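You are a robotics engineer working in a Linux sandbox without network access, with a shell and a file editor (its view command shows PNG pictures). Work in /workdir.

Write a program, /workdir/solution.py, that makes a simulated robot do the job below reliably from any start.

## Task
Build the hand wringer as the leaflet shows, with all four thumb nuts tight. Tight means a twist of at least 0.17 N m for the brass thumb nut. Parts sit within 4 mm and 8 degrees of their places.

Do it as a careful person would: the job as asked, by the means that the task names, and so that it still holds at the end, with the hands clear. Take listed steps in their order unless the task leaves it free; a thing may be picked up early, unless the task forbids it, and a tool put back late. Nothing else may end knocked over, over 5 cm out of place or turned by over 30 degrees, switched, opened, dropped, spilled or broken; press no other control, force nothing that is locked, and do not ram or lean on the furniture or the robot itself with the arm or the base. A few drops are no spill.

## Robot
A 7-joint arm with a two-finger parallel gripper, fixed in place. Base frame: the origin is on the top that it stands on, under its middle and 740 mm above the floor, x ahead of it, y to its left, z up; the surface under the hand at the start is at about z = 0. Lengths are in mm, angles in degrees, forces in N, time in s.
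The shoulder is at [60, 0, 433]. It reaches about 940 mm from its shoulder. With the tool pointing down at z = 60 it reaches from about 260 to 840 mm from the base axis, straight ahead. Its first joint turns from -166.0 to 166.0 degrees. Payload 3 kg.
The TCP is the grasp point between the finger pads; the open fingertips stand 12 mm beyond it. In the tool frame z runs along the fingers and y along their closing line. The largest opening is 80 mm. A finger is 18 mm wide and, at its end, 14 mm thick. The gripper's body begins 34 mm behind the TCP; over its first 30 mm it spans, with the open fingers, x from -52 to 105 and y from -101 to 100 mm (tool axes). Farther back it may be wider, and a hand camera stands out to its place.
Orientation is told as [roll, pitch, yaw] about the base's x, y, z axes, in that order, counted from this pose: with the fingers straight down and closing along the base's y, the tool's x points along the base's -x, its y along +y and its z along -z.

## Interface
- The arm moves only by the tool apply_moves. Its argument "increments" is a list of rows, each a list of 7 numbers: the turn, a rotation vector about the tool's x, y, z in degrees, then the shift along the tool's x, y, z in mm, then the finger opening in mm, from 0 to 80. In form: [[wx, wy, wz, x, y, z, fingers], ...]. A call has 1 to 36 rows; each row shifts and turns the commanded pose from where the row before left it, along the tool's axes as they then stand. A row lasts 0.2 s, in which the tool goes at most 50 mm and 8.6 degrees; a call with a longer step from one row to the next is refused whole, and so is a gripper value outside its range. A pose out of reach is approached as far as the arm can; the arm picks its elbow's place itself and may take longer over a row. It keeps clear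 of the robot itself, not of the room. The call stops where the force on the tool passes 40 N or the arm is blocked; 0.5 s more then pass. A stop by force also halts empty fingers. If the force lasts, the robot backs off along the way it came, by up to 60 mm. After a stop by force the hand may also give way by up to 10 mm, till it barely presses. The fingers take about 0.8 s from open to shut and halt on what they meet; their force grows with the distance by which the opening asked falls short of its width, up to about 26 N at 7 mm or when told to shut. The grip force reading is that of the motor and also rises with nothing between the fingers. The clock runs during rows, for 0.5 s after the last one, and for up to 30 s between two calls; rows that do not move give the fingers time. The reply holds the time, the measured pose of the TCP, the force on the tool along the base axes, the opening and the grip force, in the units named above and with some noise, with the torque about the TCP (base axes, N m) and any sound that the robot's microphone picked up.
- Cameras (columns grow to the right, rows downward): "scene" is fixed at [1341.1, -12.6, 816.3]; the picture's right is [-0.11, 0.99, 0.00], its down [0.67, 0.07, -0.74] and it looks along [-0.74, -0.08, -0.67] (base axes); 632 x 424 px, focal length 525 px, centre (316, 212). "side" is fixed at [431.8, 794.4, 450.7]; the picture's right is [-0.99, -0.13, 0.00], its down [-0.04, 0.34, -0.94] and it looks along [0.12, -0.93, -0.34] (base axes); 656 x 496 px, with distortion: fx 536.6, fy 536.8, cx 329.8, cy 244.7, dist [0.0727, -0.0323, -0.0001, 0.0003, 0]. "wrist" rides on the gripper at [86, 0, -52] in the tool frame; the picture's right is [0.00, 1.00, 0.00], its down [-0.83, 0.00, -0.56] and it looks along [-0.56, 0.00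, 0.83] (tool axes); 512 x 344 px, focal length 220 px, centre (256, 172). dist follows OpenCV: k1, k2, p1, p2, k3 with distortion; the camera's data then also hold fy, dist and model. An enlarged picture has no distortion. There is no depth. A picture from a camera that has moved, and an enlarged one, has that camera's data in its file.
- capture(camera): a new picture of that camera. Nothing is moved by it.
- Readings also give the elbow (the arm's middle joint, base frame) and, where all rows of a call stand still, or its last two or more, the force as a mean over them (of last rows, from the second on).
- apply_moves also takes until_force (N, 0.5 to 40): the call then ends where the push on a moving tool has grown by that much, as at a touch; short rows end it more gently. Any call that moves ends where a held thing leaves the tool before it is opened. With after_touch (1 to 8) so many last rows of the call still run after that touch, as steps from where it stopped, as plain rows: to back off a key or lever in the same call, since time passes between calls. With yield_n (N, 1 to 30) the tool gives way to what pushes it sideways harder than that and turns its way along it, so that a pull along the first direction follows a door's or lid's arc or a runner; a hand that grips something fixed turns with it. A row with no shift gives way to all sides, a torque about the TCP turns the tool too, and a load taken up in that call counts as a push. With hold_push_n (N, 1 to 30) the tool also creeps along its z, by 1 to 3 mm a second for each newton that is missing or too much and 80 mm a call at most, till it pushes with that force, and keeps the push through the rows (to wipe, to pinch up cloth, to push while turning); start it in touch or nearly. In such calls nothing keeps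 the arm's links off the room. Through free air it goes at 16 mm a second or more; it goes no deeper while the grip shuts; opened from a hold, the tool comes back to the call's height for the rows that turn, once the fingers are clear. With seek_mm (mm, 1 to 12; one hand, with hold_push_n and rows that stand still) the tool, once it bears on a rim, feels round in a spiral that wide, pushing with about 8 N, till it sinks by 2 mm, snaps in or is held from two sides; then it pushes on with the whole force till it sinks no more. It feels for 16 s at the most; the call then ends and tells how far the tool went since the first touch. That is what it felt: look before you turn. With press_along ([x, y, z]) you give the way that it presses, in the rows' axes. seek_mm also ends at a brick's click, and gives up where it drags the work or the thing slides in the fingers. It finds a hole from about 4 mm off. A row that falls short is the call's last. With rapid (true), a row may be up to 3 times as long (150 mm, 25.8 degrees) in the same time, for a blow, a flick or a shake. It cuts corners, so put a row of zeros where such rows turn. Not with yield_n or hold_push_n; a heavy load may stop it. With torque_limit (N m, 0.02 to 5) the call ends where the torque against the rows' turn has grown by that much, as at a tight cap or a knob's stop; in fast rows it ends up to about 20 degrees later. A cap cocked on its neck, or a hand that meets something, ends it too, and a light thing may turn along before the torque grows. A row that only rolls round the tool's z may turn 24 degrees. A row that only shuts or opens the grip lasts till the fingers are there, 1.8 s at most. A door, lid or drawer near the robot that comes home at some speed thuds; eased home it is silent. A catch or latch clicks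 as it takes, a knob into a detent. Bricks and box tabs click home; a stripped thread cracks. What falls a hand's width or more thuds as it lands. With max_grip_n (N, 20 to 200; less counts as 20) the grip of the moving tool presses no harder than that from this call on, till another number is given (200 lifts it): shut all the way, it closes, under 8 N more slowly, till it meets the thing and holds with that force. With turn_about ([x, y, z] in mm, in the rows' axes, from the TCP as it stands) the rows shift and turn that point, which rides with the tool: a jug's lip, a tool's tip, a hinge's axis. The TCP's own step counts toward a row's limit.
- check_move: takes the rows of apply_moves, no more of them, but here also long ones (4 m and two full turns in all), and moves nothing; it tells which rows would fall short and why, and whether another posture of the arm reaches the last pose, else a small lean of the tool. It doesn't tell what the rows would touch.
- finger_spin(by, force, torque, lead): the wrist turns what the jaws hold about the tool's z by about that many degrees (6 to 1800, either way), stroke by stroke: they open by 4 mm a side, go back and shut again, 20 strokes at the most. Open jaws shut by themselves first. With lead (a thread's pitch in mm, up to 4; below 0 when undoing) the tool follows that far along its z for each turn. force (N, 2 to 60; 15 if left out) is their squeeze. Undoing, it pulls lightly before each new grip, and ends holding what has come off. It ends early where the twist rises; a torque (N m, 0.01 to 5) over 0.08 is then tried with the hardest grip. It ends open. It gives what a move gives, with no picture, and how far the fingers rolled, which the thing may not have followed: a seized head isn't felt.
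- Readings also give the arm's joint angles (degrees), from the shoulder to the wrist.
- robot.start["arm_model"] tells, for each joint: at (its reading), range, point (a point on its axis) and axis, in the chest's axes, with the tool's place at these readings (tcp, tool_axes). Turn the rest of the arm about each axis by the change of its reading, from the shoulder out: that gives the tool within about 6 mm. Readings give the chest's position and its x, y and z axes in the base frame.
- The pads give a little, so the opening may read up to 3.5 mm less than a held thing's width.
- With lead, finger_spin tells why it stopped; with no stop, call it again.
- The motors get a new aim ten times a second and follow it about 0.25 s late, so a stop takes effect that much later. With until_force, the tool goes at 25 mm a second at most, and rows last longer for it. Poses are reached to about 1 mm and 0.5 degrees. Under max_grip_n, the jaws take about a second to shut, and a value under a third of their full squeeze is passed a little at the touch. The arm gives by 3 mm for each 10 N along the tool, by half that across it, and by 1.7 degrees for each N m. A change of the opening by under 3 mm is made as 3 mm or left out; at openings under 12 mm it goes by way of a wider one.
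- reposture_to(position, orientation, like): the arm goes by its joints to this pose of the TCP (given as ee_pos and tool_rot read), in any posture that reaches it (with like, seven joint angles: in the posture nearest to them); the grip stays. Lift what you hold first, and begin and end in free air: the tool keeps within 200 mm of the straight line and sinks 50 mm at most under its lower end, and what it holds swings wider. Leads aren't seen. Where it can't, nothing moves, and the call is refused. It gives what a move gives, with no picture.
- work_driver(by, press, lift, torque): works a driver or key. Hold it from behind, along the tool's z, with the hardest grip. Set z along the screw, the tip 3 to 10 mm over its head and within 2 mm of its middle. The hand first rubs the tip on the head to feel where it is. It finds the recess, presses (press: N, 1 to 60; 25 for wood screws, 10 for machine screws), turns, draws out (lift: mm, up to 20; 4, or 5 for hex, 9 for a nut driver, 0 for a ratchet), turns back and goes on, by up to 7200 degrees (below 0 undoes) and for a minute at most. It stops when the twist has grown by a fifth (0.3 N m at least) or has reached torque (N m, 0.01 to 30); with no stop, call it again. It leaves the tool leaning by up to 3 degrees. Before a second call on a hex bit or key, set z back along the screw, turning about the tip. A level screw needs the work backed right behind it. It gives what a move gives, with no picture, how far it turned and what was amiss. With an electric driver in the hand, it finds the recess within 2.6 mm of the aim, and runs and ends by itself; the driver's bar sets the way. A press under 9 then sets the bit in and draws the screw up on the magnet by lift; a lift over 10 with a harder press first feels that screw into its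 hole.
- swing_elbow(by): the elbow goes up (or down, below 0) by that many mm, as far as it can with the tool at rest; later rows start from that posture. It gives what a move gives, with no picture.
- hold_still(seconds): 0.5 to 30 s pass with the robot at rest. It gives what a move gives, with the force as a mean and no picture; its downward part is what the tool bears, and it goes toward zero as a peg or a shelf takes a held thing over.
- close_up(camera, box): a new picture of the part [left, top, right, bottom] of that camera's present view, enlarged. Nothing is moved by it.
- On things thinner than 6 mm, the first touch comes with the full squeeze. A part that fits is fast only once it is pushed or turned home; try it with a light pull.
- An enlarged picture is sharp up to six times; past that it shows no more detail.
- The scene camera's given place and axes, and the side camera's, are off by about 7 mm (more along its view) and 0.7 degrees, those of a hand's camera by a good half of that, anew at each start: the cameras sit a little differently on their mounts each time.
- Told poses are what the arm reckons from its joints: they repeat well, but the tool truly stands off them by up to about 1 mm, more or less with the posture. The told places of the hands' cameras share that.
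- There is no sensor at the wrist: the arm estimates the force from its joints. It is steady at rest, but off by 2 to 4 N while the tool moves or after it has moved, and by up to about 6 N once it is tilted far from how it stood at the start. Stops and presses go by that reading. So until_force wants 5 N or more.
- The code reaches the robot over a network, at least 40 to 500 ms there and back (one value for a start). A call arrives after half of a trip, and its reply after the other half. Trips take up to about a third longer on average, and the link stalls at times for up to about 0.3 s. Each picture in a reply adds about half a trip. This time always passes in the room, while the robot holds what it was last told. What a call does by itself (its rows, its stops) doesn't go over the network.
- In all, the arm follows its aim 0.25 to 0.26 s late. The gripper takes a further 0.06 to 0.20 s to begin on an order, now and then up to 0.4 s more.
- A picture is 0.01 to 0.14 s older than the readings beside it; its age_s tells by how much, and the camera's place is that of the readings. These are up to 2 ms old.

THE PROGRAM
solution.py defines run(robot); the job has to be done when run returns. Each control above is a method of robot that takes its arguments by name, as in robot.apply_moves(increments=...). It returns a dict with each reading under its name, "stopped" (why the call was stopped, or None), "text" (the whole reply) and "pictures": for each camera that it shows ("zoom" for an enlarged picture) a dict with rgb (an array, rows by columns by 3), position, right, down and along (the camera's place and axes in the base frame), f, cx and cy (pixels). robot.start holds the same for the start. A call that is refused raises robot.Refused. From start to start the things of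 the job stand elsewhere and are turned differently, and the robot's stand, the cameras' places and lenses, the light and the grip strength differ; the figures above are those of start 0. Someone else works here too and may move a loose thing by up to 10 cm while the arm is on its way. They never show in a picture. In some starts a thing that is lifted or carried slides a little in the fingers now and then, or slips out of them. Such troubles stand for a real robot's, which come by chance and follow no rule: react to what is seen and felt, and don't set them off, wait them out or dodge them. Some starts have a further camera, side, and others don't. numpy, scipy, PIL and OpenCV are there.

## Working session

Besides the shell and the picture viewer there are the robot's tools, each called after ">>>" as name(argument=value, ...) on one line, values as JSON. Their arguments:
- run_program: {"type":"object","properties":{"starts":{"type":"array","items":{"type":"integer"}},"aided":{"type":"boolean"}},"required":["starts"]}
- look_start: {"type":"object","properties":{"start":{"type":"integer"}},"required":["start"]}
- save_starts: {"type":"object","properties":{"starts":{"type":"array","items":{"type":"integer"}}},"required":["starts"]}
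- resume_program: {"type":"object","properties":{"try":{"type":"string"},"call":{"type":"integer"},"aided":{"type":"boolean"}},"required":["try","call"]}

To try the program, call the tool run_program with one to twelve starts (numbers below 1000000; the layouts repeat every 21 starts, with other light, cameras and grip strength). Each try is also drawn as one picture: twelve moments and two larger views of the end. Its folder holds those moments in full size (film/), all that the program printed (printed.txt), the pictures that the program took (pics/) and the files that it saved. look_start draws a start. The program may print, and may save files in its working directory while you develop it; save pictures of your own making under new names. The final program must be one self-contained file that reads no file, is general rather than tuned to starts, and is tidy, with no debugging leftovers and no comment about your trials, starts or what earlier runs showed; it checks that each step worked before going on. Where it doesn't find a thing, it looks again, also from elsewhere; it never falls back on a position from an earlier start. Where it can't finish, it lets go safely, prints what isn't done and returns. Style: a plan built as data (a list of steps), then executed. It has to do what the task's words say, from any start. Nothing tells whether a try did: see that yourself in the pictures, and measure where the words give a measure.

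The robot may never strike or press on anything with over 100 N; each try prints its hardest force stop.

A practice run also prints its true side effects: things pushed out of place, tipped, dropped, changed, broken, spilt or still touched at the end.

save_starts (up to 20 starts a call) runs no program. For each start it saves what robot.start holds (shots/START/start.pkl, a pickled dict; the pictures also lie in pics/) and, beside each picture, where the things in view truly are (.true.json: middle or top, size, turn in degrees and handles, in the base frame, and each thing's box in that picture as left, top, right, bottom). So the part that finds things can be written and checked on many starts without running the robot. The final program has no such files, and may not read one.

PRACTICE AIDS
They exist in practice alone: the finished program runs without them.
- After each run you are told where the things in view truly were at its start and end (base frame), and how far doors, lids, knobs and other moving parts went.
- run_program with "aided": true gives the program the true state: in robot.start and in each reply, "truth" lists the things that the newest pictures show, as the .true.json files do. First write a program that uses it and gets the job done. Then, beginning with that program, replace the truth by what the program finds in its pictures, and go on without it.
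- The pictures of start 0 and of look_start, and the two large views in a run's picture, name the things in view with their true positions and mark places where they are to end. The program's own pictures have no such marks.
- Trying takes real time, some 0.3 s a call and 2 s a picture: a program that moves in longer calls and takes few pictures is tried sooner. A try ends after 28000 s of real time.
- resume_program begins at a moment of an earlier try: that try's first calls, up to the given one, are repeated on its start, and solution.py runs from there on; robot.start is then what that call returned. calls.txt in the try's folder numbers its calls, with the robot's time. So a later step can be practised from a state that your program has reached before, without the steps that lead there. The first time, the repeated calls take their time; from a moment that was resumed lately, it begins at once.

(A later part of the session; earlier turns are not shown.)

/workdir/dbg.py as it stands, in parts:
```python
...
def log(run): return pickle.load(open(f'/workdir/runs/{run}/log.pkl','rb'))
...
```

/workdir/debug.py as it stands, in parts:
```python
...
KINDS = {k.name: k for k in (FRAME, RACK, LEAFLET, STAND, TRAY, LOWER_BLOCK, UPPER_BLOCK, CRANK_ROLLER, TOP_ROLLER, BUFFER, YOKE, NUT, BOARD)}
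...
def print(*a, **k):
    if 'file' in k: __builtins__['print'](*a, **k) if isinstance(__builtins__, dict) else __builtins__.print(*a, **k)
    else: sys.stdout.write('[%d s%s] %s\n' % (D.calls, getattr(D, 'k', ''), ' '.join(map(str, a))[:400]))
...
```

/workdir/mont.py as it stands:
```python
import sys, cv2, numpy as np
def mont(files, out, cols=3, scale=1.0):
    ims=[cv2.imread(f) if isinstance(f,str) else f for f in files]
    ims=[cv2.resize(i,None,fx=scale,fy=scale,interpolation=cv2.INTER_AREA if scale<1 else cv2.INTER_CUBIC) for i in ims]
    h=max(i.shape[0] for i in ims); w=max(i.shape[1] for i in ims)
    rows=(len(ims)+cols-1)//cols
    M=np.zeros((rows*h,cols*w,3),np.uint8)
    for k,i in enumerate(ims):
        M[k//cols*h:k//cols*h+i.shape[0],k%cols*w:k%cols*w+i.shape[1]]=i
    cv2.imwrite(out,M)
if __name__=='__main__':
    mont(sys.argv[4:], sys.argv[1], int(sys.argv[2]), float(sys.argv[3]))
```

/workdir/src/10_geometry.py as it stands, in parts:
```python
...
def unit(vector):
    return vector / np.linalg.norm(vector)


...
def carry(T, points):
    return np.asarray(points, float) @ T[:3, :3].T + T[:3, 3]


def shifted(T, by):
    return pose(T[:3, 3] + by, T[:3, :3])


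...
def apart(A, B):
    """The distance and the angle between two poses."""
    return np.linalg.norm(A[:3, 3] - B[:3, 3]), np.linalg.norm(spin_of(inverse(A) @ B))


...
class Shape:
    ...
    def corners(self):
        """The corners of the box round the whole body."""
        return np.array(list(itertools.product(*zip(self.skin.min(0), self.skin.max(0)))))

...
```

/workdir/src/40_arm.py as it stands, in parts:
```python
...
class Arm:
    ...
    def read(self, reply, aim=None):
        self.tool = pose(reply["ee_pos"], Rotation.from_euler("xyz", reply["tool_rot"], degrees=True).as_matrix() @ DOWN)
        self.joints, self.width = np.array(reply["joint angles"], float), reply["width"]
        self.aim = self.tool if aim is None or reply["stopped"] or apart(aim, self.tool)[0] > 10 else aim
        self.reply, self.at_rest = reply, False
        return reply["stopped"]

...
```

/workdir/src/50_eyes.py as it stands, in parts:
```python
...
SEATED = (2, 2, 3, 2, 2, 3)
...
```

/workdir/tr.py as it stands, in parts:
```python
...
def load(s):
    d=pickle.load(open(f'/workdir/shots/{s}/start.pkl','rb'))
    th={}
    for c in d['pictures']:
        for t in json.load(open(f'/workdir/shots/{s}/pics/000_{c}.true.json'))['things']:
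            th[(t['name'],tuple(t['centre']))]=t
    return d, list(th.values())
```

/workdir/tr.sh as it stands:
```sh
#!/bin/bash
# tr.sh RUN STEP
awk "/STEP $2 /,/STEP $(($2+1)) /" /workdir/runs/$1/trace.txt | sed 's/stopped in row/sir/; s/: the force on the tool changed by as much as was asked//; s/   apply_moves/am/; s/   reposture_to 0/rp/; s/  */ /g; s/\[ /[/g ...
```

View /workdir/v/m.png

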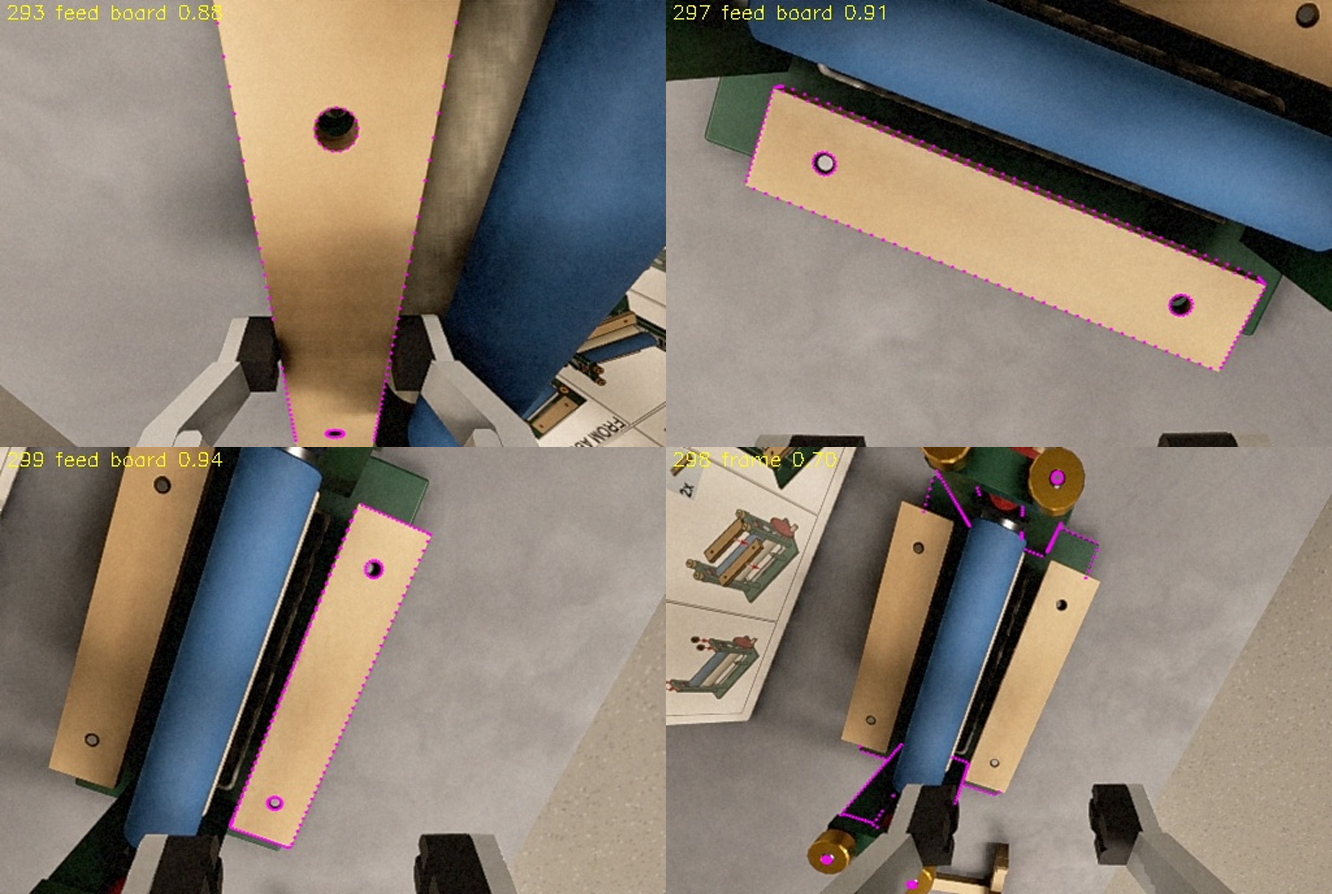

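```bash
cd /workdir; export OMP_NUM_THREADS=1; cat dbg.py | head -40; cat q15.py; python3 - <<'E'
import pickle
T=pickle.load(open('runs/069_start144/truths.pkl','rb'))
for c,t in T:
    if c>=1140:
        for x in t:
            if 'board' in x['name'] or 'frame' in x['name']: print(c,{k:v for k,v in x.items() if k not in('box','size','handles')})
E
```

```text
exec(open('/workdir/dev.py').read())
UPTO,RESUME,INJ=99,None,0
import os
os.makedirs('/workdir/v',exist_ok=True); os.chdir('/workdir/v')
exec(open('/workdir/debug.py').read())
def say(*a): print(*a)
def state(run,k):
    D.job=restore(None,pickle.load(open(f'/workdir/runs/{run}/state{k}.pkl','rb'))); return D.job
def log(run): return pickle.load(open(f'/workdir/runs/{run}/log.pkl','rb'))
def logged(run,e):
    v=View(pic(run,e['pic']+offset(run))); v.told=e['told']; v.camera=e['camera']
    v.covers=[(hand_shape(round(e['width']),False) if n=='hand' else KINDS[n].shape,p) for n,p in e['covers']]; return v

import functools
@functools.cache
def offset(run):
    e=next(e for e in log(run) if e['pic'] is not None)
    return next(o for o in range(4) if np.allclose(pic(run,e['pic']+o)['position'],e['told'][:3,3],atol=0.02))
exec(open('/workdir/dbg.py').read())
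import glob
R=collections.defaultdict(list)
for f in sorted(glob.glob('/workdir/runs/06[27]_*/log.pkl'))[int(sys.argv[1])::2]:
    run=f.split('/')[-2]
    for a in log(run):
        if len(a['args'][1])<3 or a['args'][1][2]!=SEATED: continue
        kind=KINDS[a['name']]; v=logged(run,a); v.gauge(a['table'],[(kind.shape,a['guess']),*v.covers[1:]]); v.fill=v.likeness(kind.colour)
        g=shifted(a['guess'],-4*Z); r=[]
        for sp in (2,7):
            s1,p1=_best_fit(kind.shape,v,[a['guess']],grid((sp,sp,7),1),1,SEATED)
            ray = unit((p1 - v.camera)[:3, 3]); r+=[s1,*apart(g, shifted(p1, np.clip((g - p1)[:3, 3] @ ray, -2, 2) * ray))]
        R[a['name']].append(r)
        if abs(r[1]-r[4])>0.6 or r[3]<r[0]-0.05: sys.stdout.write('%s %s #%d %s\n'%(run,a['name'],a['n'],np.round(r,2)))
for k,r in R.items(): r=np.array(r); sys.stdout.write('%s n%d min score %.2f max d %.1f angle %.1f\n'%(k,len(r),r[:,3].min(),r[:,4].max(),r[:,5].max()))
1141 {'name': 'wringer frame', 'centre': [514.0, -249.0, 75.0], 'yaw': 136.0, 'tilt': 0, 'foot_top_z': [0.0, 150.0]}
1141 {'name': 'feed board', 'centre': [476.0, -288.0, 53.0], 'yaw': 136.0, 'tilt': 0, 'foot_top_z': [48.0, 58.0]}
1141 {'name': 'feed board', 'centre': [493.0, -269.0, 171.0], 'yaw': 136.0, 'tilt': 13, 'foot_top_z': [161.0, 180.0]}
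1142 {'name': 'wringer frame', 'centre': [514.0, -249.0, 75.0], 'yaw': 136.0, 'tilt': 0, 'foot_top_z': [0.0, 150.0]}
1142 {'name': 'feed board', 'centre': [476.0, -288.0, 53.0], 'yaw': 136.0, 'tilt': 0, 'foot_top_z': [48.0, 58.0]}
1142 {'name': 'feed board', 'centre': [493.0, -269.0, 171.0], 'yaw': 136.0, 'tilt': 13, 'foot_top_z': [161.0, 180.0]}
1146 {'name': 'wringer frame', 'centre': [514.0, -249.0, 75.0], 'yaw': 136.0, 'tilt': 0, 'foot_top_z': [0.0, 150.0]}
1146 {'name': 'feed board', 'centre': [476.0, -288.0, 53.0], 'yaw': 136.0, 'tilt': 0, 'foot_top_z': [48.0, 58.0]}
1146 {'name': 'feed board', 'centre': [553.0, -208.0, 70.0], 'yaw': 136.0, 'tilt': 12, 'foot_top_z': [61.0, 79.0]}
1154 {'name': 'wringer frame', 'centre': [514.0, -249.0, 75.0], 'yaw': 136.0, 'tilt': 0, 'foot_top_z': [0.0, 150.0]}
1154 {'name': 'feed board', 'centre': [476.0, -288.0, 53.0], 'yaw': 136.0, 'tilt': 0, 'foot_top_z': [48.0, 58.0]}
1154 {'name': 'feed board', 'centre': [552.0, -210.0, 58.0], 'yaw': 135.0, 'tilt': 4, 'foot_top_z': [46.0, 69.0]}
1155 {'name': 'wringer frame', 'centre': [514.0, -249.0, 75.0], 'yaw': 136.0, 'tilt': 0, 'foot_top_z': [0.0, 150.0]}
1155 {'name': 'feed board', 'centre': [476.0, -288.0, 53.0], 'yaw': 136.0, 'tilt': 0, 'foot_top_z': [48.0, 58.0]}
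1155 {'name': 'feed board', 'centre': [552.0, -210.0, 58.0], 'yaw': 135.0, 'tilt': 4, 'foot_top_z': [46.0, 69.0]}
1158 {'name': 'wringer frame', 'centre': [514.0, -249.0, 75.0], 'yaw': 136.0, 'tilt': 0, 'foot_top_z': [0.0, 150.0]}
1158 {'name': 'feed board', 'centre': [476.0, -288.0, 53.0], 'yaw': 136.0, 'tilt': 0, 'foot_top_z': [48.0, 58.0]}
1158 {'name': 'feed board', 'centre': [552.0, -210.0, 58.0], 'yaw': 135.0, 'tilt': 4, 'foot_top_z': [46.0, 69.0]}
1159 {'name': 'wringer frame', 'centre': [514.0, -249.0, 75.0], 'yaw': 136.0, 'tilt': 0, 'foot_top_z': [0.0, 150.0]}
1159 {'name': 'feed board', 'centre': [476.0, -288.0, 53.0], 'yaw': 136.0, 'tilt': 0, 'foot_top_z': [48.0, 58.0]}
1159 {'name': 'feed board', 'centre': [552.0, -210.0, 58.0], 'yaw': 135.0, 'tilt': 4, 'foot_top_z': [46.0, 69.0]}
```

```bash
cd /workdir; cat src/40_arm.py | sed -n 1,200p; ls runs/069_start144/pics | tail -8
```

```text
# ---------------------------------------------------------------- the arm

WRIST = (0, 0, -207)


class Arm:
    """The arm's kinematics, its readings and its moves; aim is the pose that it was last told."""

    def __init__(self, robot):
        self.robot = robot
        model, start = robot.start["arm_model"], robot.start
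        chest = pose(start["chest position"], np.array(start["chest axes"], float).T)
        self.at, self.points = np.array(model["at"], float), carry(chest, model["point"])
        self.axes = np.array(model["axis"], float) @ chest[:3, :3].T
        self.axes /= np.linalg.norm(self.axes, axis=1, keepdims=True)
        self.end = chest @ pose(model["tcp"], Rotation.from_matrix(np.array(model["tool_axes"], float).T).as_matrix())
        self.low, self.high = np.array(model["range"], float).T + [[2], [-2]]
        self.low[3], self.low[4], self.high[4] = 35, -100, 100
        self.mid_roll, self.opening = (self.low[6] + self.high[6]) / 2, 80.0
        self.read(start)

    def read(self, reply, aim=None):
        self.tool = pose(reply["ee_pos"], Rotation.from_euler("xyz", reply["tool_rot"], degrees=True).as_matrix() @ DOWN)
        self.joints, self.width = np.array(reply["joint angles"], float), reply["width"]
        self.aim = self.tool if aim is None or reply["stopped"] or apart(aim, self.tool)[0] > 10 else aim
        self.reply, self.at_rest = reply, False
        return reply["stopped"]

    def forward(self, joints):
        """The tool's pose at these joint angles, and a point and the direction of each joint's axis."""
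        turn, shift = np.eye(3), np.zeros(3)
        points, axes = np.zeros((7, 3)), np.zeros((7, 3))
        for k in range(7):
            points[k], axes[k] = turn @ self.points[k] + shift, turn @ self.axes[k]
            turn = turn @ spin(self.axes[k] * (joints[k] - self.at[k]))
            shift = points[k] - turn @ self.points[k]
        return pose(shift, turn) @ self.end, points, axes

    def solve(self, goal, joints):
        """Joint angles near the given ones that reach the goal with the elbow upright, or None; a straight wrist may lean a little."""
        def error(q):
            tool, points, axes = self.forward(q)
            turn = cv2.Rodrigues(goal[:3, :3] @ tool[:3, :3].T)[0].ravel()
            jacobian = np.radians(np.vstack([np.cross(axes, tool[:3, 3] - points).T, 300 * axes.T]))
            return np.r_[goal[:3, 3] - tool[:3, 3], 300 * turn], jacobian

        q, damping, stiffness = np.clip(joints, self.low, self.high), 0.3, np.array([1, 1, 1, 1, 4, 1, 1.0])
        q[0], q[2] = q[0] + q[2] * np.cos(np.radians(q[1])), 0
        miss, jacobian = error(q)
        for _ in range(40):
            if miss @ miss < 0.01:
                return q
            free = np.array([1, 1, 0, 1, 1, 1, 1.0])
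            for _ in range(3):
                J = jacobian * free
                step = np.linalg.solve(J.T @ J + np.diag(damping * stiffness), J.T @ miss)
                stuck = ((q <= self.low) & (step < 0)) | ((q >= self.high) & (step > 0))
                if not stuck.any():
                    break
                free[stuck] = 0
            trial = np.clip(q + step * min(1, 25 / (np.abs(step).max() + 1e-9)), self.low, self.high)
            new_miss, new_jacobian = error(trial)
            if new_miss @ new_miss < 0.99 * miss @ miss:
                q, miss, jacobian, damping = trial, new_miss, new_jacobian, max(damping / 4, 1e-3)
            elif damping > 100:
                break
            else:
                damping *= 20
        return q if np.linalg.norm(miss[:3]) < 0.8 and np.linalg.norm(miss[3:]) < 10 else None

    def posture(self, goal):
        """Joint angles that reach the goal with the elbow upright, or None."""
        wrist = carry(goal, WRIST) - self.points[0]
        bearing = np.degrees(np.arctan2(wrist[1], wrist[0]))
        roll = self.mid_roll + wrap(bearing - np.degrees(np.arctan2(-goal[0, 1], goal[1, 1])) - self.mid_roll)
        return self.solve(goal, np.array([bearing, 25, 0, 115, 0, 40, roll]))

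    def at_ease(self, joints):
        """Whether every joint has some play left."""
        return np.minimum(joints - self.low, self.high - joints).min() > 5

    def balls(self, joints):
        """The centres of balls of LINK_RADIUS that cover the elbow and the forearm."""
        _, points, axes = self.forward(joints)
        forearm = [points[4] - along * axes[4] for along in (0, 70, 140, 210, 280)]
        return np.array([points[3], points[5] + 55 * axes[5], points[5] - 55 * axes[5], *forearm])

    def height(self, joints):
        """How high the elbow or the forearm stands."""
        return self.balls(joints)[:, 2].max()

    def slide(self, goal, mm=40.0, opening=None, **options):
        """Moves the tool straight to the goal, mm a row; returns why it was stopped, if it was."""
        self.opening = self.opening if opening is None else float(opening)
        distance, angle = apart(self.aim, goal)
        count = int(max(distance / mm, angle / min(8, mm / 3))) + 1
        poses = [between(self.aim, goal, k / count) for k in range(count + 1)]
        steps = [inverse(a) @ b for a, b in zip(poses, poses[1:])]
        rows = [[*spin_of(step).tolist(), *step[:3, 3].tolist(), self.opening] for step in steps]
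        for k in range(0, count, 36):
            if self.read(self.robot.apply_moves(increments=rows[k:k + 36], **options), poses[min(k + 36, count)]):
                break
        return self.reply["stopped"]

    def swing(self, joints):
        """Moves to a posture by the joints, or where that is refused by short slides; returns why it was stopped, if it was."""
        start, goal = self.joints, self.forward(joints)[0]
        angles = Rotation.from_matrix(goal[:3, :3] @ DOWN).as_euler("xyz", degrees=True)
        with contextlib.suppress(self.robot.Refused):
            return self.read(self.robot.reposture_to(position=goal[:3, 3].tolist(), orientation=angles.tolist(),
                                                     like=joints.tolist()), goal)
        for posture in np.linspace(start, joints, int(np.abs(joints - start).max() / 15) + 2)[1:]:
            tool = self.forward(posture)[0]
            if self.slide(tool, 15) or apart(self.tool, tool)[0] > 10:
                return self.reply["stopped"] or "it fell short"
        return None

    def seek(self):
        """Feels round for a hole below, pressing lightly, and sinks into it."""
        self.read(self.robot.apply_moves(increments=[[0, 0, 0, 0, 0, 0, self.opening]] * 5, hold_push_n=8, seek_mm=5,
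                                         press_along=(-self.tool[2, :3]).tolist()))

    def drag(self, shift):
        """Moves the tool by a shift while it presses down lightly."""
        self.slide(shifted(self.tool, shift), 3, hold_push_n=7, press_along=(-self.tool[2, :3]).tolist())
        self.aim = self.tool

    def roll(self, *strokes, wait=True):
        """Rolls the tool about its z, for each stroke by so many degrees with the jaws at its opening, or on their way to it."""
        rows = []
        for degrees, self.opening in strokes:
            count, still = int(abs(degrees) / 23.5) + 1, [0, 0, 0, 0, 0, 0, self.opening]
            rows += [still] * wait + [[0, 0, degrees / count, 0, 0, 0, self.opening]] * count + [still] * 2
        return self.read(self.robot.apply_moves(increments=rows), self.aim @ flat(0, 0, 0, sum(s[0] for s in strokes)))

    def resists(self, torque):
        """Shuts the jaws and rolls the tool a little; tells whether this torque stopped it at once."""
        self.jaws(0)
        self.settle()
        start = self.tool
        stopped = self.read(self.robot.apply_moves(increments=[[0, 0, 3, 0, 0, 0, 0]] * 8, torque_limit=torque))
        return bool(stopped) and apart(start, self.tool)[1] < 10

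    def settle(self):
        if not self.at_rest:
            self.read(self.robot.hold_still(seconds=0.5), self.aim)
            self.at_rest = True

    def jaws(self, opening):
        self.opening = float(opening)
        self.read(self.robot.apply_moves(increments=[[0, 0, 0, 0, 0, 0, self.opening]]), self.aim)


# ---------------------------------------------------------------- what stands where, and ways between

LINK_RADIUS = 66.0
HEADROOM = 785.0  # the elbow stays this low, for the shelf over the bench
SHELF = 110.0  # and a raised wrist goes no farther than this behind the frame
WALL = 260.0


class Scene:
    """The things that are known, and how far the arm keeps from them."""

    def __init__(self, arm, things):
        self.arm, self.things = arm, list(things)

    def all_of(self, kind):
        return [thing for thing in self.things if thing.kind is kind]

    @property
    def frame(self):
        return self.all_of(FRAME)[0]

    def loose(self, kind):
        return [thing for thing in self.all_of(kind) if thing.seat is None]

    def add(self, thing):
        """Notes a thing; the rack lies under the two rollers, with its y toward the top roller."""
        self.things.append(thing)
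        rollers = [roller for kind in ROLLERS for roller in self.loose(kind) if roller.racked]
        if thing.racked and self.all_of(RACK):
            rack = self.all_of(RACK)[0]
            places = [thing.place @ flat(0, side * ROLLER_PITCH / 2, -thing.kind.rest, yaw) for side in SIDES for yaw in ALONG]
            rack.place = min(places, key=lambda place: sum(apart(place, rack.place)))
        elif len(rollers) == 2 and not self.all_of(RACK):
            crank, top = (roller.place for roller in rollers)
            side = np.sign((inverse(top) @ crank)[1, 3])
            self.things.append(Thing(RACK, levelled(top @ flat(0, side * ROLLER_PITCH / 2, 0, 90 + 90 * side), 0)))

    def riders(self):
        """The rack and the rollers on it."""
        return [*self.all_of(RACK), *(roller for kind in ROLLERS[::-1] for roller in self.loose(kind) if roller.racked)]

    def strewn(self):
        """The loose parts that are not on the rack."""
        return [thing for thing in self.things if thing.kind.grips and thing.seat is None and not thing.racked]

969_zoom.json
969_zoom.png
994_zoom.json
994_zoom.png
995_zoom.json
995_zoom.png
999_zoom.json
999_zoom.png
```

```bash
cd /workdir; export OMP_NUM_THREADS=1; cat > q16.py <<'E'
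exec(open('/workdir/dbg.py').read())
import glob
R=collections.defaultdict(list)
for f in sorted(glob.glob('/workdir/runs/06[2-9]_*/log.pkl')):
    run=f.split('/')[-2]
    for a in log(run):
        if len(a['args'][1])<3 or tuple(a['args'][1][2])!=SEATED: continue
        kind=KINDS[a['name']]; g=shifted(a['guess'],-4*Z); p1=a['place']
        ray = unit((p1 - a['camera'])[:3, 3]); p=shifted(p1, np.clip((g - p1)[:3, 3] @ ray, -2, 2) * ray)
        d,ang=apart(g,p); ends=kind.shape.corners[[0,-1]]*(1,0,0)
        e=np.linalg.norm(carry(p,ends)-carry(g,ends),axis=1).max()
        ax=np.degrees(np.arccos(np.clip(p[:3,0]@g[:3,0],-1,1)))
        R[a['name']].append((a['score'],d,ang,e,ax,run,a['n']))
for k,r in R.items():
    A=np.array([x[:5] for x in r]); ok=A[:,0]>0.55
    sys.stdout.write('%s n%d  d %s  ang %s end %s axis %s\n'%(k,ok.sum(),*[np.percentile(A[ok,i],[50,90,97,100]).round(1) for i in (1,2,3,4)]))
    if KINDS[k].size>100:
        for x in sorted([x for x in r if x[0]>0.55],key=lambda x:-x[3])[:7]: sys.stdout.write('     %s %s %s\n'%(np.round(x[:5],2),x[5],x[6]))
E
python3 q16.py; sed -n 140,320p src/20_parts.py
```

```text
drip tray n68  d [1.  5.4 6.  6.2]  ang [0.8 3.1 4.2 5.1] end [1.5 6.1 6.7 8. ] axis [0.5 1.3 1.8 2.8]
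     [0.82 5.6  2.07 8.01 2.03] 068_start15 67
     [0.85 5.94 1.27 6.74 1.27] 069_start147 66
     [0.86 5.88 1.29 6.71 1.29] 069_start147 64
     [0.81 5.97 4.16 6.43 0.37] 068_start6 66
     [0.71 6.16 2.91 6.35 0.13] 068_start20 58
     [0.74 6.07 2.88 6.22 0.1 ] 068_start20 60
     [0.77 5.94 3.88 6.18 0.15] 068_start6 58
lower block n75  d [0.5 1.6 3.5 5. ]  ang [1.5 2.2 2.7 3.3] end [0.7 1.9 3.8 5.2] axis [1.4 2.1 2.5 2.7]
crank roller n36  d [0.6 0.8 1.1 1.2]  ang [0.4 0.9 1.  1. ] end [1.4 2.9 3.2 3.2] axis [0.4 0.9 1.  1. ]
     [0.72 0.65 1.03 3.21 1.03] 062_start114 79
     [0.75 0.35 1.05 3.2  1.05] 067_start128 86
     [0.73 0.82 0.86 3.01 0.86] 062_start122 94
     [0.76 0.51 1.   2.96 1.  ] 067_start132 93
     [0.79 0.12 0.95 2.89 0.95] 069_start147 115
     [0.74 0.39 0.9  2.87 0.9 ] 069_start143 93
     [0.7  0.58 0.88 2.53 0.88] 067_start135 102
top roller n36  d [0.6 1.1 1.3 1.4]  ang [0.3 0.9 0.9 1. ] end [1.2 1.9 2.2 2.7] axis [0.3 0.9 0.9 1. ]
     [0.84 1.39 0.97 2.73 0.97] 067_start128 98
     [0.81 1.34 0.71 2.19 0.71] 062_start116 83
     [0.8  0.16 0.94 1.98 0.94] 067_start134 110
     [0.73 0.35 0.92 1.97 0.92] 069_start144 115
     [0.74 0.35 0.85 1.82 0.85] 062_start114 89
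     [0.72 0.2  0.85 1.82 0.85] 062_start122 103
     [0.8  0.65 0.7  1.75 0.7 ] 062_start117 81
upper block n70  d [0.6 1.3 2.4 4.5]  ang [1.  2.5 3.4 4.1] end [0.6 1.7 2.8 4.9] axis [0.7 2.4 3.3 3.4]
rubber buffer n68  d [0.7 1.  1.2 1.9]  ang [0.7 1.7 2.6 5. ] end [0.7 1.  1.4 2.1] axis [0.4 1.1 1.8 4.1]
yoke n68  d [0.8 1.1 1.3 1.4]  ang [1.1 1.7 2.  2.3] end [0.8 1.2 1.3 1.4] axis [0.5 1.3 1.6 2.1]
thumb nut n270  d [0.2 0.4 0.4 0.7]  ang [0.5 1.1 1.4 3.1] end [0.2 0.4 0.5 0.8] axis [0.3 0.8 1.1 1.6]
feed board n67  d [0.5 1.1 1.5 4. ]  ang [1.5 2.6 3.1 3.7] end [1.5 3.6 4.7 8.9] axis [0.8 1.6 1.9 3. ]
     [0.91 4.01 3.74 8.89 3.  ] 069_start144 297
     [0.94 3.28 3.05 8.31 3.04] 069_start144 299
     [0.92 1.46 2.21 4.6  1.91] 069_start142 226
     [0.93 1.47 1.81 4.11 1.61] 069_start136 225
     [0.88 1.29 3.29 3.94 1.69] 069_start136 236
     [0.95 0.95 1.89 3.66 1.65] 062_start112 195
     [0.94 0.87 2.6  3.64 1.71] 062_start123 194
            s.box((-9, 9), (a * (opening / 2 + inner), a * (opening / 2 + outer)), (z0, z1))
    if whole:
        for xs, half, zs in (((-19, 19), 101, (-48, -34)), ((-25, 25), 103, (-115, -48)), ((-30, 30), 103, (-140, -115)),
                             ((-32, 32), 35, (-100, -62)), ((-53, -31), 17, (-93, -42)), ((24, 80), 8, (-106, -68)),
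                             ((74, 106), 16, (-64, -43)), ((78, 118), 16, (-90, -58))):
            s.box(xs, (-half, half), zs)
        s.rod((0, 0, -100), 2, -180, 50, outline=False)
    return s


@dataclass(eq=False)
class Grip:
    """The tool's pose in a part's frame, and the same without its roll about the part's x.

    The part is taken as it lies on one of FACES, and laid down turned as lay tells, with so many quarter turns left.
    Or it is first made to swivel between the pads, by so many degrees.
    """
    tool: np.ndarray
    upright: np.ndarray
    width: float
    pitch: float
    cost: float
    face: int = 0
    lay: tuple = (0, 0, 0)
    left: int = 0
    swivel: float = 0.0

    def swivelled(self, angle):
        """What the grip becomes when the part swivels between the pads."""
        tool = self.tool @ pose(9 * Z) @ twist((0, 0, 0, 0, angle, 0)) @ pose(-9 * Z)
        return Grip(tool, tool, self.width, self.pitch + angle, self.cost)


def grips(width, yaws, tips, pitches=(0, 15, -15, 30, 40, 47, 52), shifts=(0,), rolls=(0,), cost=0.0):
    """Ways to hold a part, the first of each choice being the best.

    The finger tips stand at the height tips; pitch raises the camera's side, and shift moves the
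    jaws toward that side.
    """
    found = []
    for yaw, pitch, shift, roll in itertools.product(yaws, pitches, shifts, rolls):
        height = tips + 12 * np.cos(np.radians(pitch)) + 9 * abs(np.sin(np.radians(pitch)))
        tool = flat(0, 0, 0, yaw) @ pose((-shift, 0, height), DOWN @ spin(pitch * Y))
        found.append(Grip(twist((0, 0, 0, roll, 0, 0)) @ tool, tool, width, pitch,
                          cost + abs(pitch - pitches[0]) + abs(shift - shifts[0]) + 2 * abs(roll)))
    return found


@dataclass(eq=False)
class Kind:
    """A part looks the same after a turn by period about its z and by flip about its x (0 if round); it lies at the height rest."""
    name: str
    shape: Shape
    colour: tuple = ()
    period: float = 180
    grips: tuple = ()
    flip: float = 360
    rest: float = 0.0

    @property
    def size(self):
        return np.ptp(self.shape.corners, axis=0).max()


# Colours beside the table's: the ranges of log(red / green), log(green / blue) and log(green).
GREEN = ((-3, -0.15), (0.02, 1), (-3, 0.3))
BLUE = ((-3, -0.2), (-2, -0.12), (-2, 0.5))
RED = ((0.55, 3), (-0.4, 0.4), (-3, 0.5))
BRASS = ((-0.1, 0.55), (0.42, 3), (-2, 2))
BLACK = ((-0.13, 0.13), (-0.15, 0.2), (-4, -0.55))
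WOOD = ((0.01, 0.25), (0.13, 0.42), (-0.1, 1))
PALE = ((-0.09, 0.1), (-0.1, 0.26), (0.18, 2))

ALONG, ACROSS, ROUND = (0, 180), (90, -90), range(0, 360, 15)
LEANS = (0, 6, -6, 11, -11)

FRAME = Kind("frame", frame_shape(), GREEN)
RACK = Kind("rack", rack_shape())
LEAFLET = Kind("leaflet", leaflet_shape(), PALE, 360)
STAND = Kind("stand", stand_shape())
TRAY = Kind("drip tray", tray_shape(), PALE, 180, grips(56, ALONG, 4.5, (20, 30, 10, 42), (0, 10, 27, -15, -28, -45, -65)))
LOWER_BLOCK = Kind("lower block", block_shape(False), BRASS, 180,
                   grips(22.8, ACROSS, 2.5) + grips(34, ALONG, 2.5, cost=20))
UPPER_BLOCK = Kind("upper block", block_shape(True), BLACK, 180,
                   grips(22.8, ACROSS, 6.5) + grips(34, ALONG, 4.5, cost=20))
CRANK_ROLLER = Kind("crank roller", roller_shape(True), PALE, 360,
                    grips(36, (180,), -10, (25, 18, 12), (18, 3, 33), LEANS)
                    + grips(36, (0,), -10, (25, 18, 12), (-18, -3, -33), LEANS)
                    + grips(36, (0,), -7, (6, 0), (-28, -38), (11, -11, 13, -13, 15, -15), cost=50), 0, 40)
TOP_ROLLER = Kind("top roller", roller_shape(False), BLUE, 180, grips(36, ALONG, -10, (25, 18, 12), (13, 26, -8, -22), LEANS), 0, 40)
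BUFFER = Kind("rubber buffer", ring_shape(9.48, 16, 1.2, 4.46), RED, 0, grips(19, ROUND, 3.5), 180)
YOKE = Kind("yoke", plate_shape(8.85, 35.9, (0, 25), 3.7), GREEN, 180,
            grips(18, ACROSS, 2.5) + grips(18, ACROSS, 2.5, shifts=(24, -24), cost=60) + grips(72, ALONG, 2.5, cost=60), 180)
NUT = Kind("thumb nut", ring_shape(11.8, 14, 0.8, 3.45, hub=4), BRASS, 0, grips(23.5, ROUND, 3.5))
BOARD = Kind("feed board", plate_shape(94.8, 18.85, (70, 0), 4.1), WOOD, 180,
             grips(38, ALONG, 3.5, (0, 15), (0, 15, -15, 35, -35)), 180)
ROLLERS = (CRANK_ROLLER, TOP_ROLLER)
HAULS = grips(36, ALONG, -10, (0, 20, -13, 26, 35), (0, 25, -25, 48, -48, 89, -89), (0, 7, -7, 14, -14))  # on the top roller, to draw the rack


FACES = ((0, 0, 0), (180, 0, 0), (90, 0, 0), (-90, 0, 0), (0, 90, 0), (0, -90, 0))
PAD = np.array(list(itertools.product(range(-8, 9, 2), (0,), range(-6, 12, 2))))


def lying(shape, turn):
    """The place of a shape that lies on the table over the origin, turned by this rotation vector."""
    place = pose(turn=spin(turn)) @ pose(-shape.middle)
    return shifted(place, -carry(place, shape.hull)[:, 2].min() * Z)


def laying(shape, grip):
    """The place over the origin at which a shape is let go: as low as it and the hand can come."""
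    place = lying(shape, grip.lay)
    return shifted(place, max(0, 2 - carry(place @ grip.tool, hand_shape(round(grip.width + 12)).hull)[:, 2].min()) * Z)


@functools.cache
def holds(kind):
    """Ways to hold a part on whichever face it lies, to lay it elsewhere; the best first.

    Where that brings it nearer to upright, the hand swings from one end of its pitch to the other,
    and the part falls the rest of a quarter turn; an upturned tray is taken by an end, to be turned over.
    """
    def turns_left(turn):
        return round(1 - (abs(turn[2, 2]) if kind.flip == 180 else turn[2, 2]))

    shape, found = kind.shape, []
    for face, turn in enumerate(FACES[:3] if not kind.period else FACES):
        place = lying(shape, turn)
        for yaw in ROUND if not kind.period and face < 2 else ALONG + ACROSS:
            length, width, height = np.ptp(carry(flat(0, 0, 0, -yaw) @ place, shape.hull), axis=0)
            shifts = (0, 4, 8, -4, *(a * shift for shift in range(14, int(length / 2) - 2, 12) for a in SIDES))
            for tips in {max(2.5, height - 20), max(2.5, height - 8)} if width < 73 else ():
                for grip in grips(width, (yaw,), tips, (0, 15, -15, -29, 30, 40, 46, 51), shifts):
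                    by_end = grip.pitch < 0 and grip.tool[:2, 3] @ grip.tool[:2, 0] > 55
                    hinge, grip.tool = grip.tool[:3, 1], inverse(place) @ grip.tool
                    touch = min((shape.distance(carry(grip.tool, PAD + a * (width / 2 - 0.6) * Y)) < 0).sum() for a in SIDES)
                    swing = 0 if kind.size > 100 else (-29 if grip.pitch > 0 else 51) - grip.pitch
                    lean, tipped = 90 - abs(swing), spin(swing * hinge) @ spin(turn)
                    grip.face, grip.lay, grip.left = face, turn, turns_left(place)
                    if turns_left(tipped) < grip.left and lean < (12 if turns_left(tipped) else 24):
                        grip.lay, grip.left, grip.cost = spin_of(tipped), turns_left(tipped), grip.cost - abs(grip.pitch) + lean
                    drop = carry(laying(shape, grip), shape.hull)[:, 2].min()
                    if (kind, face) == (TRAY, 1) and by_end:
                        grip.swivel, grip.left, grip.cost = -155 - grip.pitch, 0, (grip.cost + 2 * grip.pitch) / 4
                    grip.cost += 35 + 150 * grip.left + 3 * drop + max(0, 20 - touch) + width / 4
                    if touch >= 5:
                        found.append(grip)
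    return sorted(found, key=lambda grip: grip.cost)


@dataclass(eq=False)
class Thing:
    """A thing at its place; seat is its place on the frame, once it is built in."""
    kind: Kind
    place: np.ndarray
    seat: np.ndarray = None

    @property
    def racked(self):
        return self.kind in ROLLERS and abs(self.place[2, 3] - self.kind.rest) < 1 and self.place[2, 2] > 0.9999


@dataclass
class Load:
    """A thing in the jaws, its pose in the tool's frame, where it lay, and through how many setbacks it is still held."""
    thing: Thing
    in_hand: np.ndarray
    grip: Grip = None
    origin: np.ndarray = None
    tries: int = 0


class Setback(Exception):
    """A step went otherwise than planned; that uses up so many of its tries."""
    tries = 1


class Lost(Setback):
    """A search of the whole bench has not turned up a part."""
    tries = 3
```

```bash
cd /workdir; ./tr.sh 069_start147 0 | grep -n "" | sed -n '/release/{=;q}' ; ./tr.sh 069_start147 0 | awk '/fit .* drip tray/{f=1} f' | sed -n 1,200p | grep -v "^\[[0-9]*\] rp" | awk '/\[7[0-9]\]|\[8[0-9]\]|\[9[0-3]\]/' ; echo; ./tr.sh 069_start137 1 | awk '/\[10[0-9]\]|\[11[0-9]\]|\[12[0-9]\]|\[13[0-9]\]/' | head -60
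```

```text
69
[70] am 8 t115 [533.8 -213.8 179.7] [-0.2 20.4 -44.5] F [1.7 0.8 -0.4] w 55.2 g 36.2 q [-26 28 0 118 8 54 13] 
[71] am 29 10.0 t122 [533.3 -213.8 37.3] [-0.2 20.4 -44.5] F [0. -0.7 -0.4] w 55.2 g 36.1 q [-26 47 0 111 9 41 11] 
[73] fit 55 drip tray pic 34 score 0.63 at [527.74 -208.16 19.08] yaw -44.6 d [0.08 -0.08 0.07] [-0.05 0.08 -0.1 ] 0.1s
[73] fit 56 drip tray pic 34 score 0.63 at [527.77 -208.22 19.2 ] yaw -44.6 d [0.14 -0.09 0.19] [-0.07 0.04 -0.1 ] 0.6s
[73] fit 57 drip tray pic 34 score 0.67 at [520.63 -201.21 19.26] yaw -44.6 d [-10.01 -0.03 0.03] [-0.11 0.02 -0.02] 0.2s
[74] fit 58 frame pic 35 score 0.80 at [527.6 -207.59 0.09] yaw 135.6 d [-0.04 0.11 0.09] [-0.05 -0.02 0.05] 0.8s
[75] am 1 t125 [532.8 -212.6 34.9] [0.3 20.2 -43.8] F [0. 0.6 -0.1] w 55.2 g 35.7 q [-26 47 0 112 10 41 10] 
[76] am 7 12 t127 [533.2 -212.8 30.8] [0.1 20.7 -43.9] F [-1. 1.3 5.5] w 55.2 g 36.6 q [-26 48 0 111 9 41 10] 
[77] am 5 t144 [533.9 -214.7 30.5] [0.4 18.7 -43.8] F [2. 4.6 9. ] w 55.2 g 36.4 q [-26 48 0 112 10 38 10] 
[78] am 1 12 t144 [533.9 -214.8 30.5] [0.4 18.7 -43.8] F [1.6 5.3 9.6] w 55.2 g 36.6 q [-26 48 0 112 10 38 10] 
[78] release drip tray [-2.09 0.64 2.24]
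[79] am 1 t146 [533.9 -214.8 30.4] [0.4 18.6 -43.8] F [1.3 -0.2 0.1] w 61.1 g 0.1 q [-26 48 0 112 10 38 10] 
[80] am 6 15 t148 [531.9 -215.3 52.3] [0.4 18.6 -43.8] F [1.8 1.7 0.6] w 61.1 g 0.1 q [-25 44 0 114 10 40 10] 
[81] am 10 t150 [530.2 -217. 197. ] [0.7 18.9 -43.7] F [2.7 0.8 0.3] w 61.1 g 0.1 q [-25 25 -2 120 8 54 11] 
[84] fit 59 frame pic 36 score 0.75 at [528.03 -207.54 0.02] yaw 135.6 d [-0.27 -0.34 0.02] [-0.07 -0.04 -0.01] 0.5s
[85] fit 60 drip tray pic 37 score 0.90 at [523.95 -204.31 11.29] yaw -44.2 d [-5.18 -0.54 -2.74] [-0.03 0.8 0.24] 0.7s
[85] inspect drip tray [0.9 4.84 0.84]
[88] fit 61 frame pic 38 score 0.81 at [527.79 -207.47 -0.05] yaw 135.6 d [0.23 0.12 -0.05] [-0.12 0.03 0.02] 1.6s
[89] fit 62 drip tray pic 39 score 0.91 at [523.63 -204.23 12.47] yaw -44.2 d [-5.23 -0.57 -1.48] [-1.12 1.45 0.19] 0.9s
[89] inspect drip tray [0.91 5.24 1.84]
[92] fit 63 frame pic 40 score 0.72 at [527.6 -207.54 -0.13] yaw 135.6 d [0.08 0.18 -0.13] [-0.05 0.04 -0.03] 0.6s
[93] fit 64 drip tray pic 41 score 0.86 at [523.44 -203.98 12.21] yaw -44.2 d [-5.46 -0.36 -1.66] [0.03 1.27 0.21] 0.3s
[93] inspect drip tray [0.86 5.88 1.29]
[93] SETBACK the drip tray doesn't sit in its seat

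[101] fit 58 lower block pic 41 score 0.83 at [545.3 -339.06 132.52] yaw -52.9 d [-0.01 -0.29 0.19] [-0.2 0.04 -0.04] 0.1s
[101] fit 59 lower block pic 41 score 0.82 at [545.26 -339.09 132.55] yaw -52.9 d [-0.01 -0.34 0.22] [-0.23 0.04 -0.05] 0.3s
[102] fit 60 frame pic 42 score 0.78 at [477.9 -248.75 -0.02] yaw 127.2 d [0.08 -0.71 -0.02] [0.01 -0.02 -0.02] 0.4s
[103] am 1 t216 [545.2 -338. 141. ] [0. 0.1 37.1] F [-0.8 1.3 -1.1] w 22.1 g 35.2 q [-34 35 0 117 0 28 -72] 
[104] am 10 12 t219 [545.1 -337.9 132.1] [0. 0.1 37.1] F [-0.5 0.3 -1.1] w 22.1 g 35.1 q [-34 36 0 116 0 28 -72] 
[105] am 8 12 t222 [545.3 -338.1 103.4] [0. 0.1 37.1] F [0.2 -0.2 -1.5] w 22.1 g 35.4 q [-35 40 0 115 0 25 -72] 
[105] release lower block [-0.09 0.01 70.15]
[106] am 1 t224 [545.3 -338.1 103.4] [0. 0.1 37.1] F [0.4 -0.3 -1. ] w 28.1 g 0.0 q [-35 40 0 115 0 25 -72] 
[107] am 6 15 t226 [545.3 -338.2 128.6] [0. 0.1 37.1] F [0.2 -0.1 -0.3] w 28.1 g 0.0 q [-35 36 0 116 0 27 -72] 
[108] am 5 t228 [544.5 -337.7 199.6] [0. 0.1 37.1] F [-0.4 -0.2 -1.5] w 28.1 g 0.0 q [-35 27 0 118 0 34 -72] 
[109] rp t231 [549.3 -297.4 215.2] [0.3 34.9 85.3] F [-1.5 -0.1 -0.6] w 28.1 g 0.0 q [-25 23 -1 125 -63 36 -58] 
[110] am 4 t233 [548.7 -297.2 179.2] [0.2 34.8 85.2] F [-1.5 0.4 -1.4] w 28.1 g 0.0 q [-24 28 -3 123 -67 34 -53] 
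[112] fit 61 frame pic 43 score 0.77 at [477.68 -248.95 0.57] yaw 127.1 d [-0.03 0.3 0.57] [0.07 -0.03 -0.05] 0.5s
[113] fit 62 lower block pic 44 score 0.85 at [545.38 -338.05 27.17] yaw -52.6 d [-0.11 0.16 2.66] [0.27 2.01 0.26] 0.6s
[113] inspect lower block [0.85 4.66 2.04]
[114] am 3 t240 [548.1 -296.8 214.3] [0.2 34.8 85.2] F [-1.9 1. -0.6] w 28.1 g 0.0 q [-25 23 -2 125 -63 36 -58] 
[115] rp t242 [586.4 -341.2 179.8] [0.1 35.2 -4.9] F [0.4 -0.7 -0.5] w 28.1 g 0.2 q [-28 53 0 73 -13 87 -19] 
[117] fit 63 frame pic 45 score 0.71 at [477.74 -249.03 0.36] yaw 127.2 d [-0.1 -0. 0.36] [0.02 0. 0.02] 0.3s
[118] fit 64 lower block pic 46 score 0.83 at [545.74 -338.75 27.36] yaw -52.7 d [0.58 0. 2.99] [0.08 -1.08 0.2 ] 0.8s
[118] inspect lower block [0.83 5.03 1.1 ]
[119] am 3 t248 [586.7 -341.5 214.9] [0.1 35.1 -4.7] F [-0.7 -0.3 -0.7] w 28.1 g 0.1 q [-28 50 0 74 -13 89 -20] 
[120] rp t251 [542.8 -379.5 215.1] [-0.1 35. -95.1] F [1.6 1. -0.8] w 28.1 g 0.1 q [-44 40 -2 91 28 75 35] 
[121] am 3 t253 [542.8 -379. 179.5] [-0.1 35. -94.9] F [1.4 1.8 -0.1] w 28.1 g 0.0 q [-44 44 -2 91 29 72 34] 
[123] fit 65 frame pic 47 score 0.77 at [477.7 -248.77 0.6 ] yaw 127.2 d [0.23 -0.12 0.6 ] [0.06 -0.02 0.01] 1.0s
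[124] fit 66 lower block pic 48 score 0.84 at [545.32 -338.78 26.23] yaw -52.8 d [0.57 -0.5 1.68] [-0.89 -1.6 0.03] 1.0s
[124] inspect lower block [0.84 3.75 1.83]
[124] SETBACK the lower block doesn't sit in its seat
[125] am 6 15 t259 [542.5 -379.2 204.7] [-0.1 35. -95. ] F [1.6 0.5 -0.1] w 28.1 g 0.1 q [-44 42 -2 91 28 74 35] 
[126] rp t261 [542.7 -379.2 179.2] [-0.1 35. -94.9] F [0.7 1.2 0.4] w 28.1 g 0.1 q [-44 44 -2 90 29 72 34] 
[128] fit 67 frame pic 49 score 0.73 at [477.67 -248.8 0.6 ] yaw 127.2 d [-0.01 0.04 0.6 ] [0.08 -0.02 0. ] 1.1s
[129] fit 68 lower block pic 50 score 0.85 at [545.29 -338.83 25.11] yaw 127.2 d [-0.58 0.54 0.56] [1.26 1.85 0.04] 0.7s
[129] inspect lower block [0.85 2.67 2.24]
[129] STEP 2 lower block at (112, 0) real 332
```

```bash
cd /workdir; export OMP_NUM_THREADS=1; python3 - <<'E'
import pickle
T=pickle.load(open('runs/069_start137/truths.pkl','rb'))
for c,t in T:
    if 100<=c<=130 or 170<c<200:
        for x in t:
            if 'lower' in x['name'] or 'block' in x['name']:
                if abs(x['centre'][0]-545)<10: print(c,{k:v for k,v in x.items() if k not in('box','size','handles')})
E
python3 mont.py v/m.png 2 1.3 runs/069_start137/fits/062.jpg runs/069_start137/fits/064.jpg runs/069_start137/fits/066.jpg runs/069_start137/fits/068.jpg
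```

```text
101 {'name': 'upper block', 'centre': [540.0, -4.0, 11.0], 'yaw': 123.0, 'tilt': 0, 'foot_top_z': [0.0, 22.0]}
101 {'name': 'lower block', 'centre': [545.0, -339.0, 139.0], 'yaw': 127.0, 'tilt': 0, 'foot_top_z': [132.0, 146.0]}
102 {'name': 'upper block', 'centre': [540.0, -4.0, 11.0], 'yaw': 123.0, 'tilt': 0, 'foot_top_z': [0.0, 22.0]}
102 {'name': 'lower block', 'centre': [545.0, -339.0, 139.0], 'yaw': 127.0, 'tilt': 0, 'foot_top_z': [132.0, 146.0]}
112 {'name': 'upper block', 'centre': [540.0, -4.0, 11.0], 'yaw': 123.0, 'tilt': 0, 'foot_top_z': [0.0, 22.0]}
112 {'name': 'lower block', 'centre': [546.0, -338.0, 27.0], 'yaw': 127.0, 'tilt': 0, 'foot_top_z': [20.0, 34.0]}
113 {'name': 'upper block', 'centre': [540.0, -4.0, 11.0], 'yaw': 123.0, 'tilt': 0, 'foot_top_z': [0.0, 22.0]}
113 {'name': 'lower block', 'centre': [546.0, -338.0, 27.0], 'yaw': 127.0, 'tilt': 0, 'foot_top_z': [20.0, 34.0]}
117 {'name': 'upper block', 'centre': [540.0, -4.0, 11.0], 'yaw': 123.0, 'tilt': 0, 'foot_top_z': [0.0, 22.0]}
117 {'name': 'lower block', 'centre': [546.0, -338.0, 27.0], 'yaw': 127.0, 'tilt': 0, 'foot_top_z': [20.0, 34.0]}
118 {'name': 'upper block', 'centre': [540.0, -4.0, 11.0], 'yaw': 123.0, 'tilt': 0, 'foot_top_z': [0.0, 22.0]}
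118 {'name': 'lower block', 'centre': [546.0, -338.0, 27.0], 'yaw': 127.0, 'tilt': 0, 'foot_top_z': [20.0, 34.0]}
123 {'name': 'upper block', 'centre': [540.0, -4.0, 11.0], 'yaw': 123.0, 'tilt': 0, 'foot_top_z': [0.0, 22.0]}
123 {'name': 'lower block', 'centre': [546.0, -338.0, 27.0], 'yaw': 127.0, 'tilt': 0, 'foot_top_z': [20.0, 34.0]}
124 {'name': 'upper block', 'centre': [540.0, -4.0, 11.0], 'yaw': 123.0, 'tilt': 0, 'foot_top_z': [0.0, 22.0]}
124 {'name': 'lower block', 'centre': [546.0, -338.0, 27.0], 'yaw': 127.0, 'tilt': 0, 'foot_top_z': [20.0, 34.0]}
128 {'name': 'upper block', 'centre': [540.0, -4.0, 11.0], 'yaw': 123.0, 'tilt': 0, 'foot_top_z': [0.0, 22.0]}
128 {'name': 'lower block', 'centre': [546.0, -338.0, 27.0], 'yaw': 127.0, 'tilt': 0, 'foot_top_z': [20.0, 34.0]}
129 {'name': 'upper block', 'centre': [540.0, -4.0, 11.0], 'yaw': 123.0, 'tilt': 0, 'foot_top_z': [0.0, 22.0]}
129 {'name': 'lower block', 'centre': [546.0, -338.0, 27.0], 'yaw': 127.0, 'tilt': 0, 'foot_top_z': [20.0, 34.0]}
178 {'name': 'upper block', 'centre': [540.0, -4.0, 11.0], 'yaw': 123.0, 'tilt': 0, 'foot_top_z': [0.0, 22.0]}
178 {'name': 'lower block', 'centre': [546.0, -338.0, 27.0], 'yaw': 127.0, 'tilt': 0, 'foot_top_z': [20.0, 34.0]}
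188 {'name': 'upper block', 'centre': [540.0, -4.0, 11.0], 'yaw': 123.0, 'tilt': 0, 'foot_top_z': [0.0, 22.0]}
188 {'name': 'lower block', 'centre': [546.0, -338.0, 27.0], 'yaw': 127.0, 'tilt': 0, 'foot_top_z': [20.0, 34.0]}
189 {'name': 'upper block', 'centre': [540.0, -4.0, 11.0], 'yaw': 123.0, 'tilt': 0, 'foot_top_z': [0.0, 22.0]}
189 {'name': 'lower block', 'centre': [546.0, -338.0, 27.0], 'yaw': 127.0, 'tilt': 0, 'foot_top_z': [20.0, 34.0]}
193 {'name': 'upper block', 'centre': [540.0, -4.0, 11.0], 'yaw': 123.0, 'tilt': 0, 'foot_top_z': [0.0, 22.0]}
193 {'name': 'lower block', 'centre': [546.0, -338.0, 27.0], 'yaw': 127.0, 'tilt': 0, 'foot_top_z': [20.0, 34.0]}
194 {'name': 'upper block', 'centre': [540.0, -4.0, 11.0], 'yaw': 123.0, 'tilt': 0, 'foot_top_z': [0.0, 22.0]}
194 {'name': 'lower block', 'centre': [546.0, -338.0, 27.0], 'yaw': 127.0, 'tilt': 0, 'foot_top_z': [20.0, 34.0]}
```

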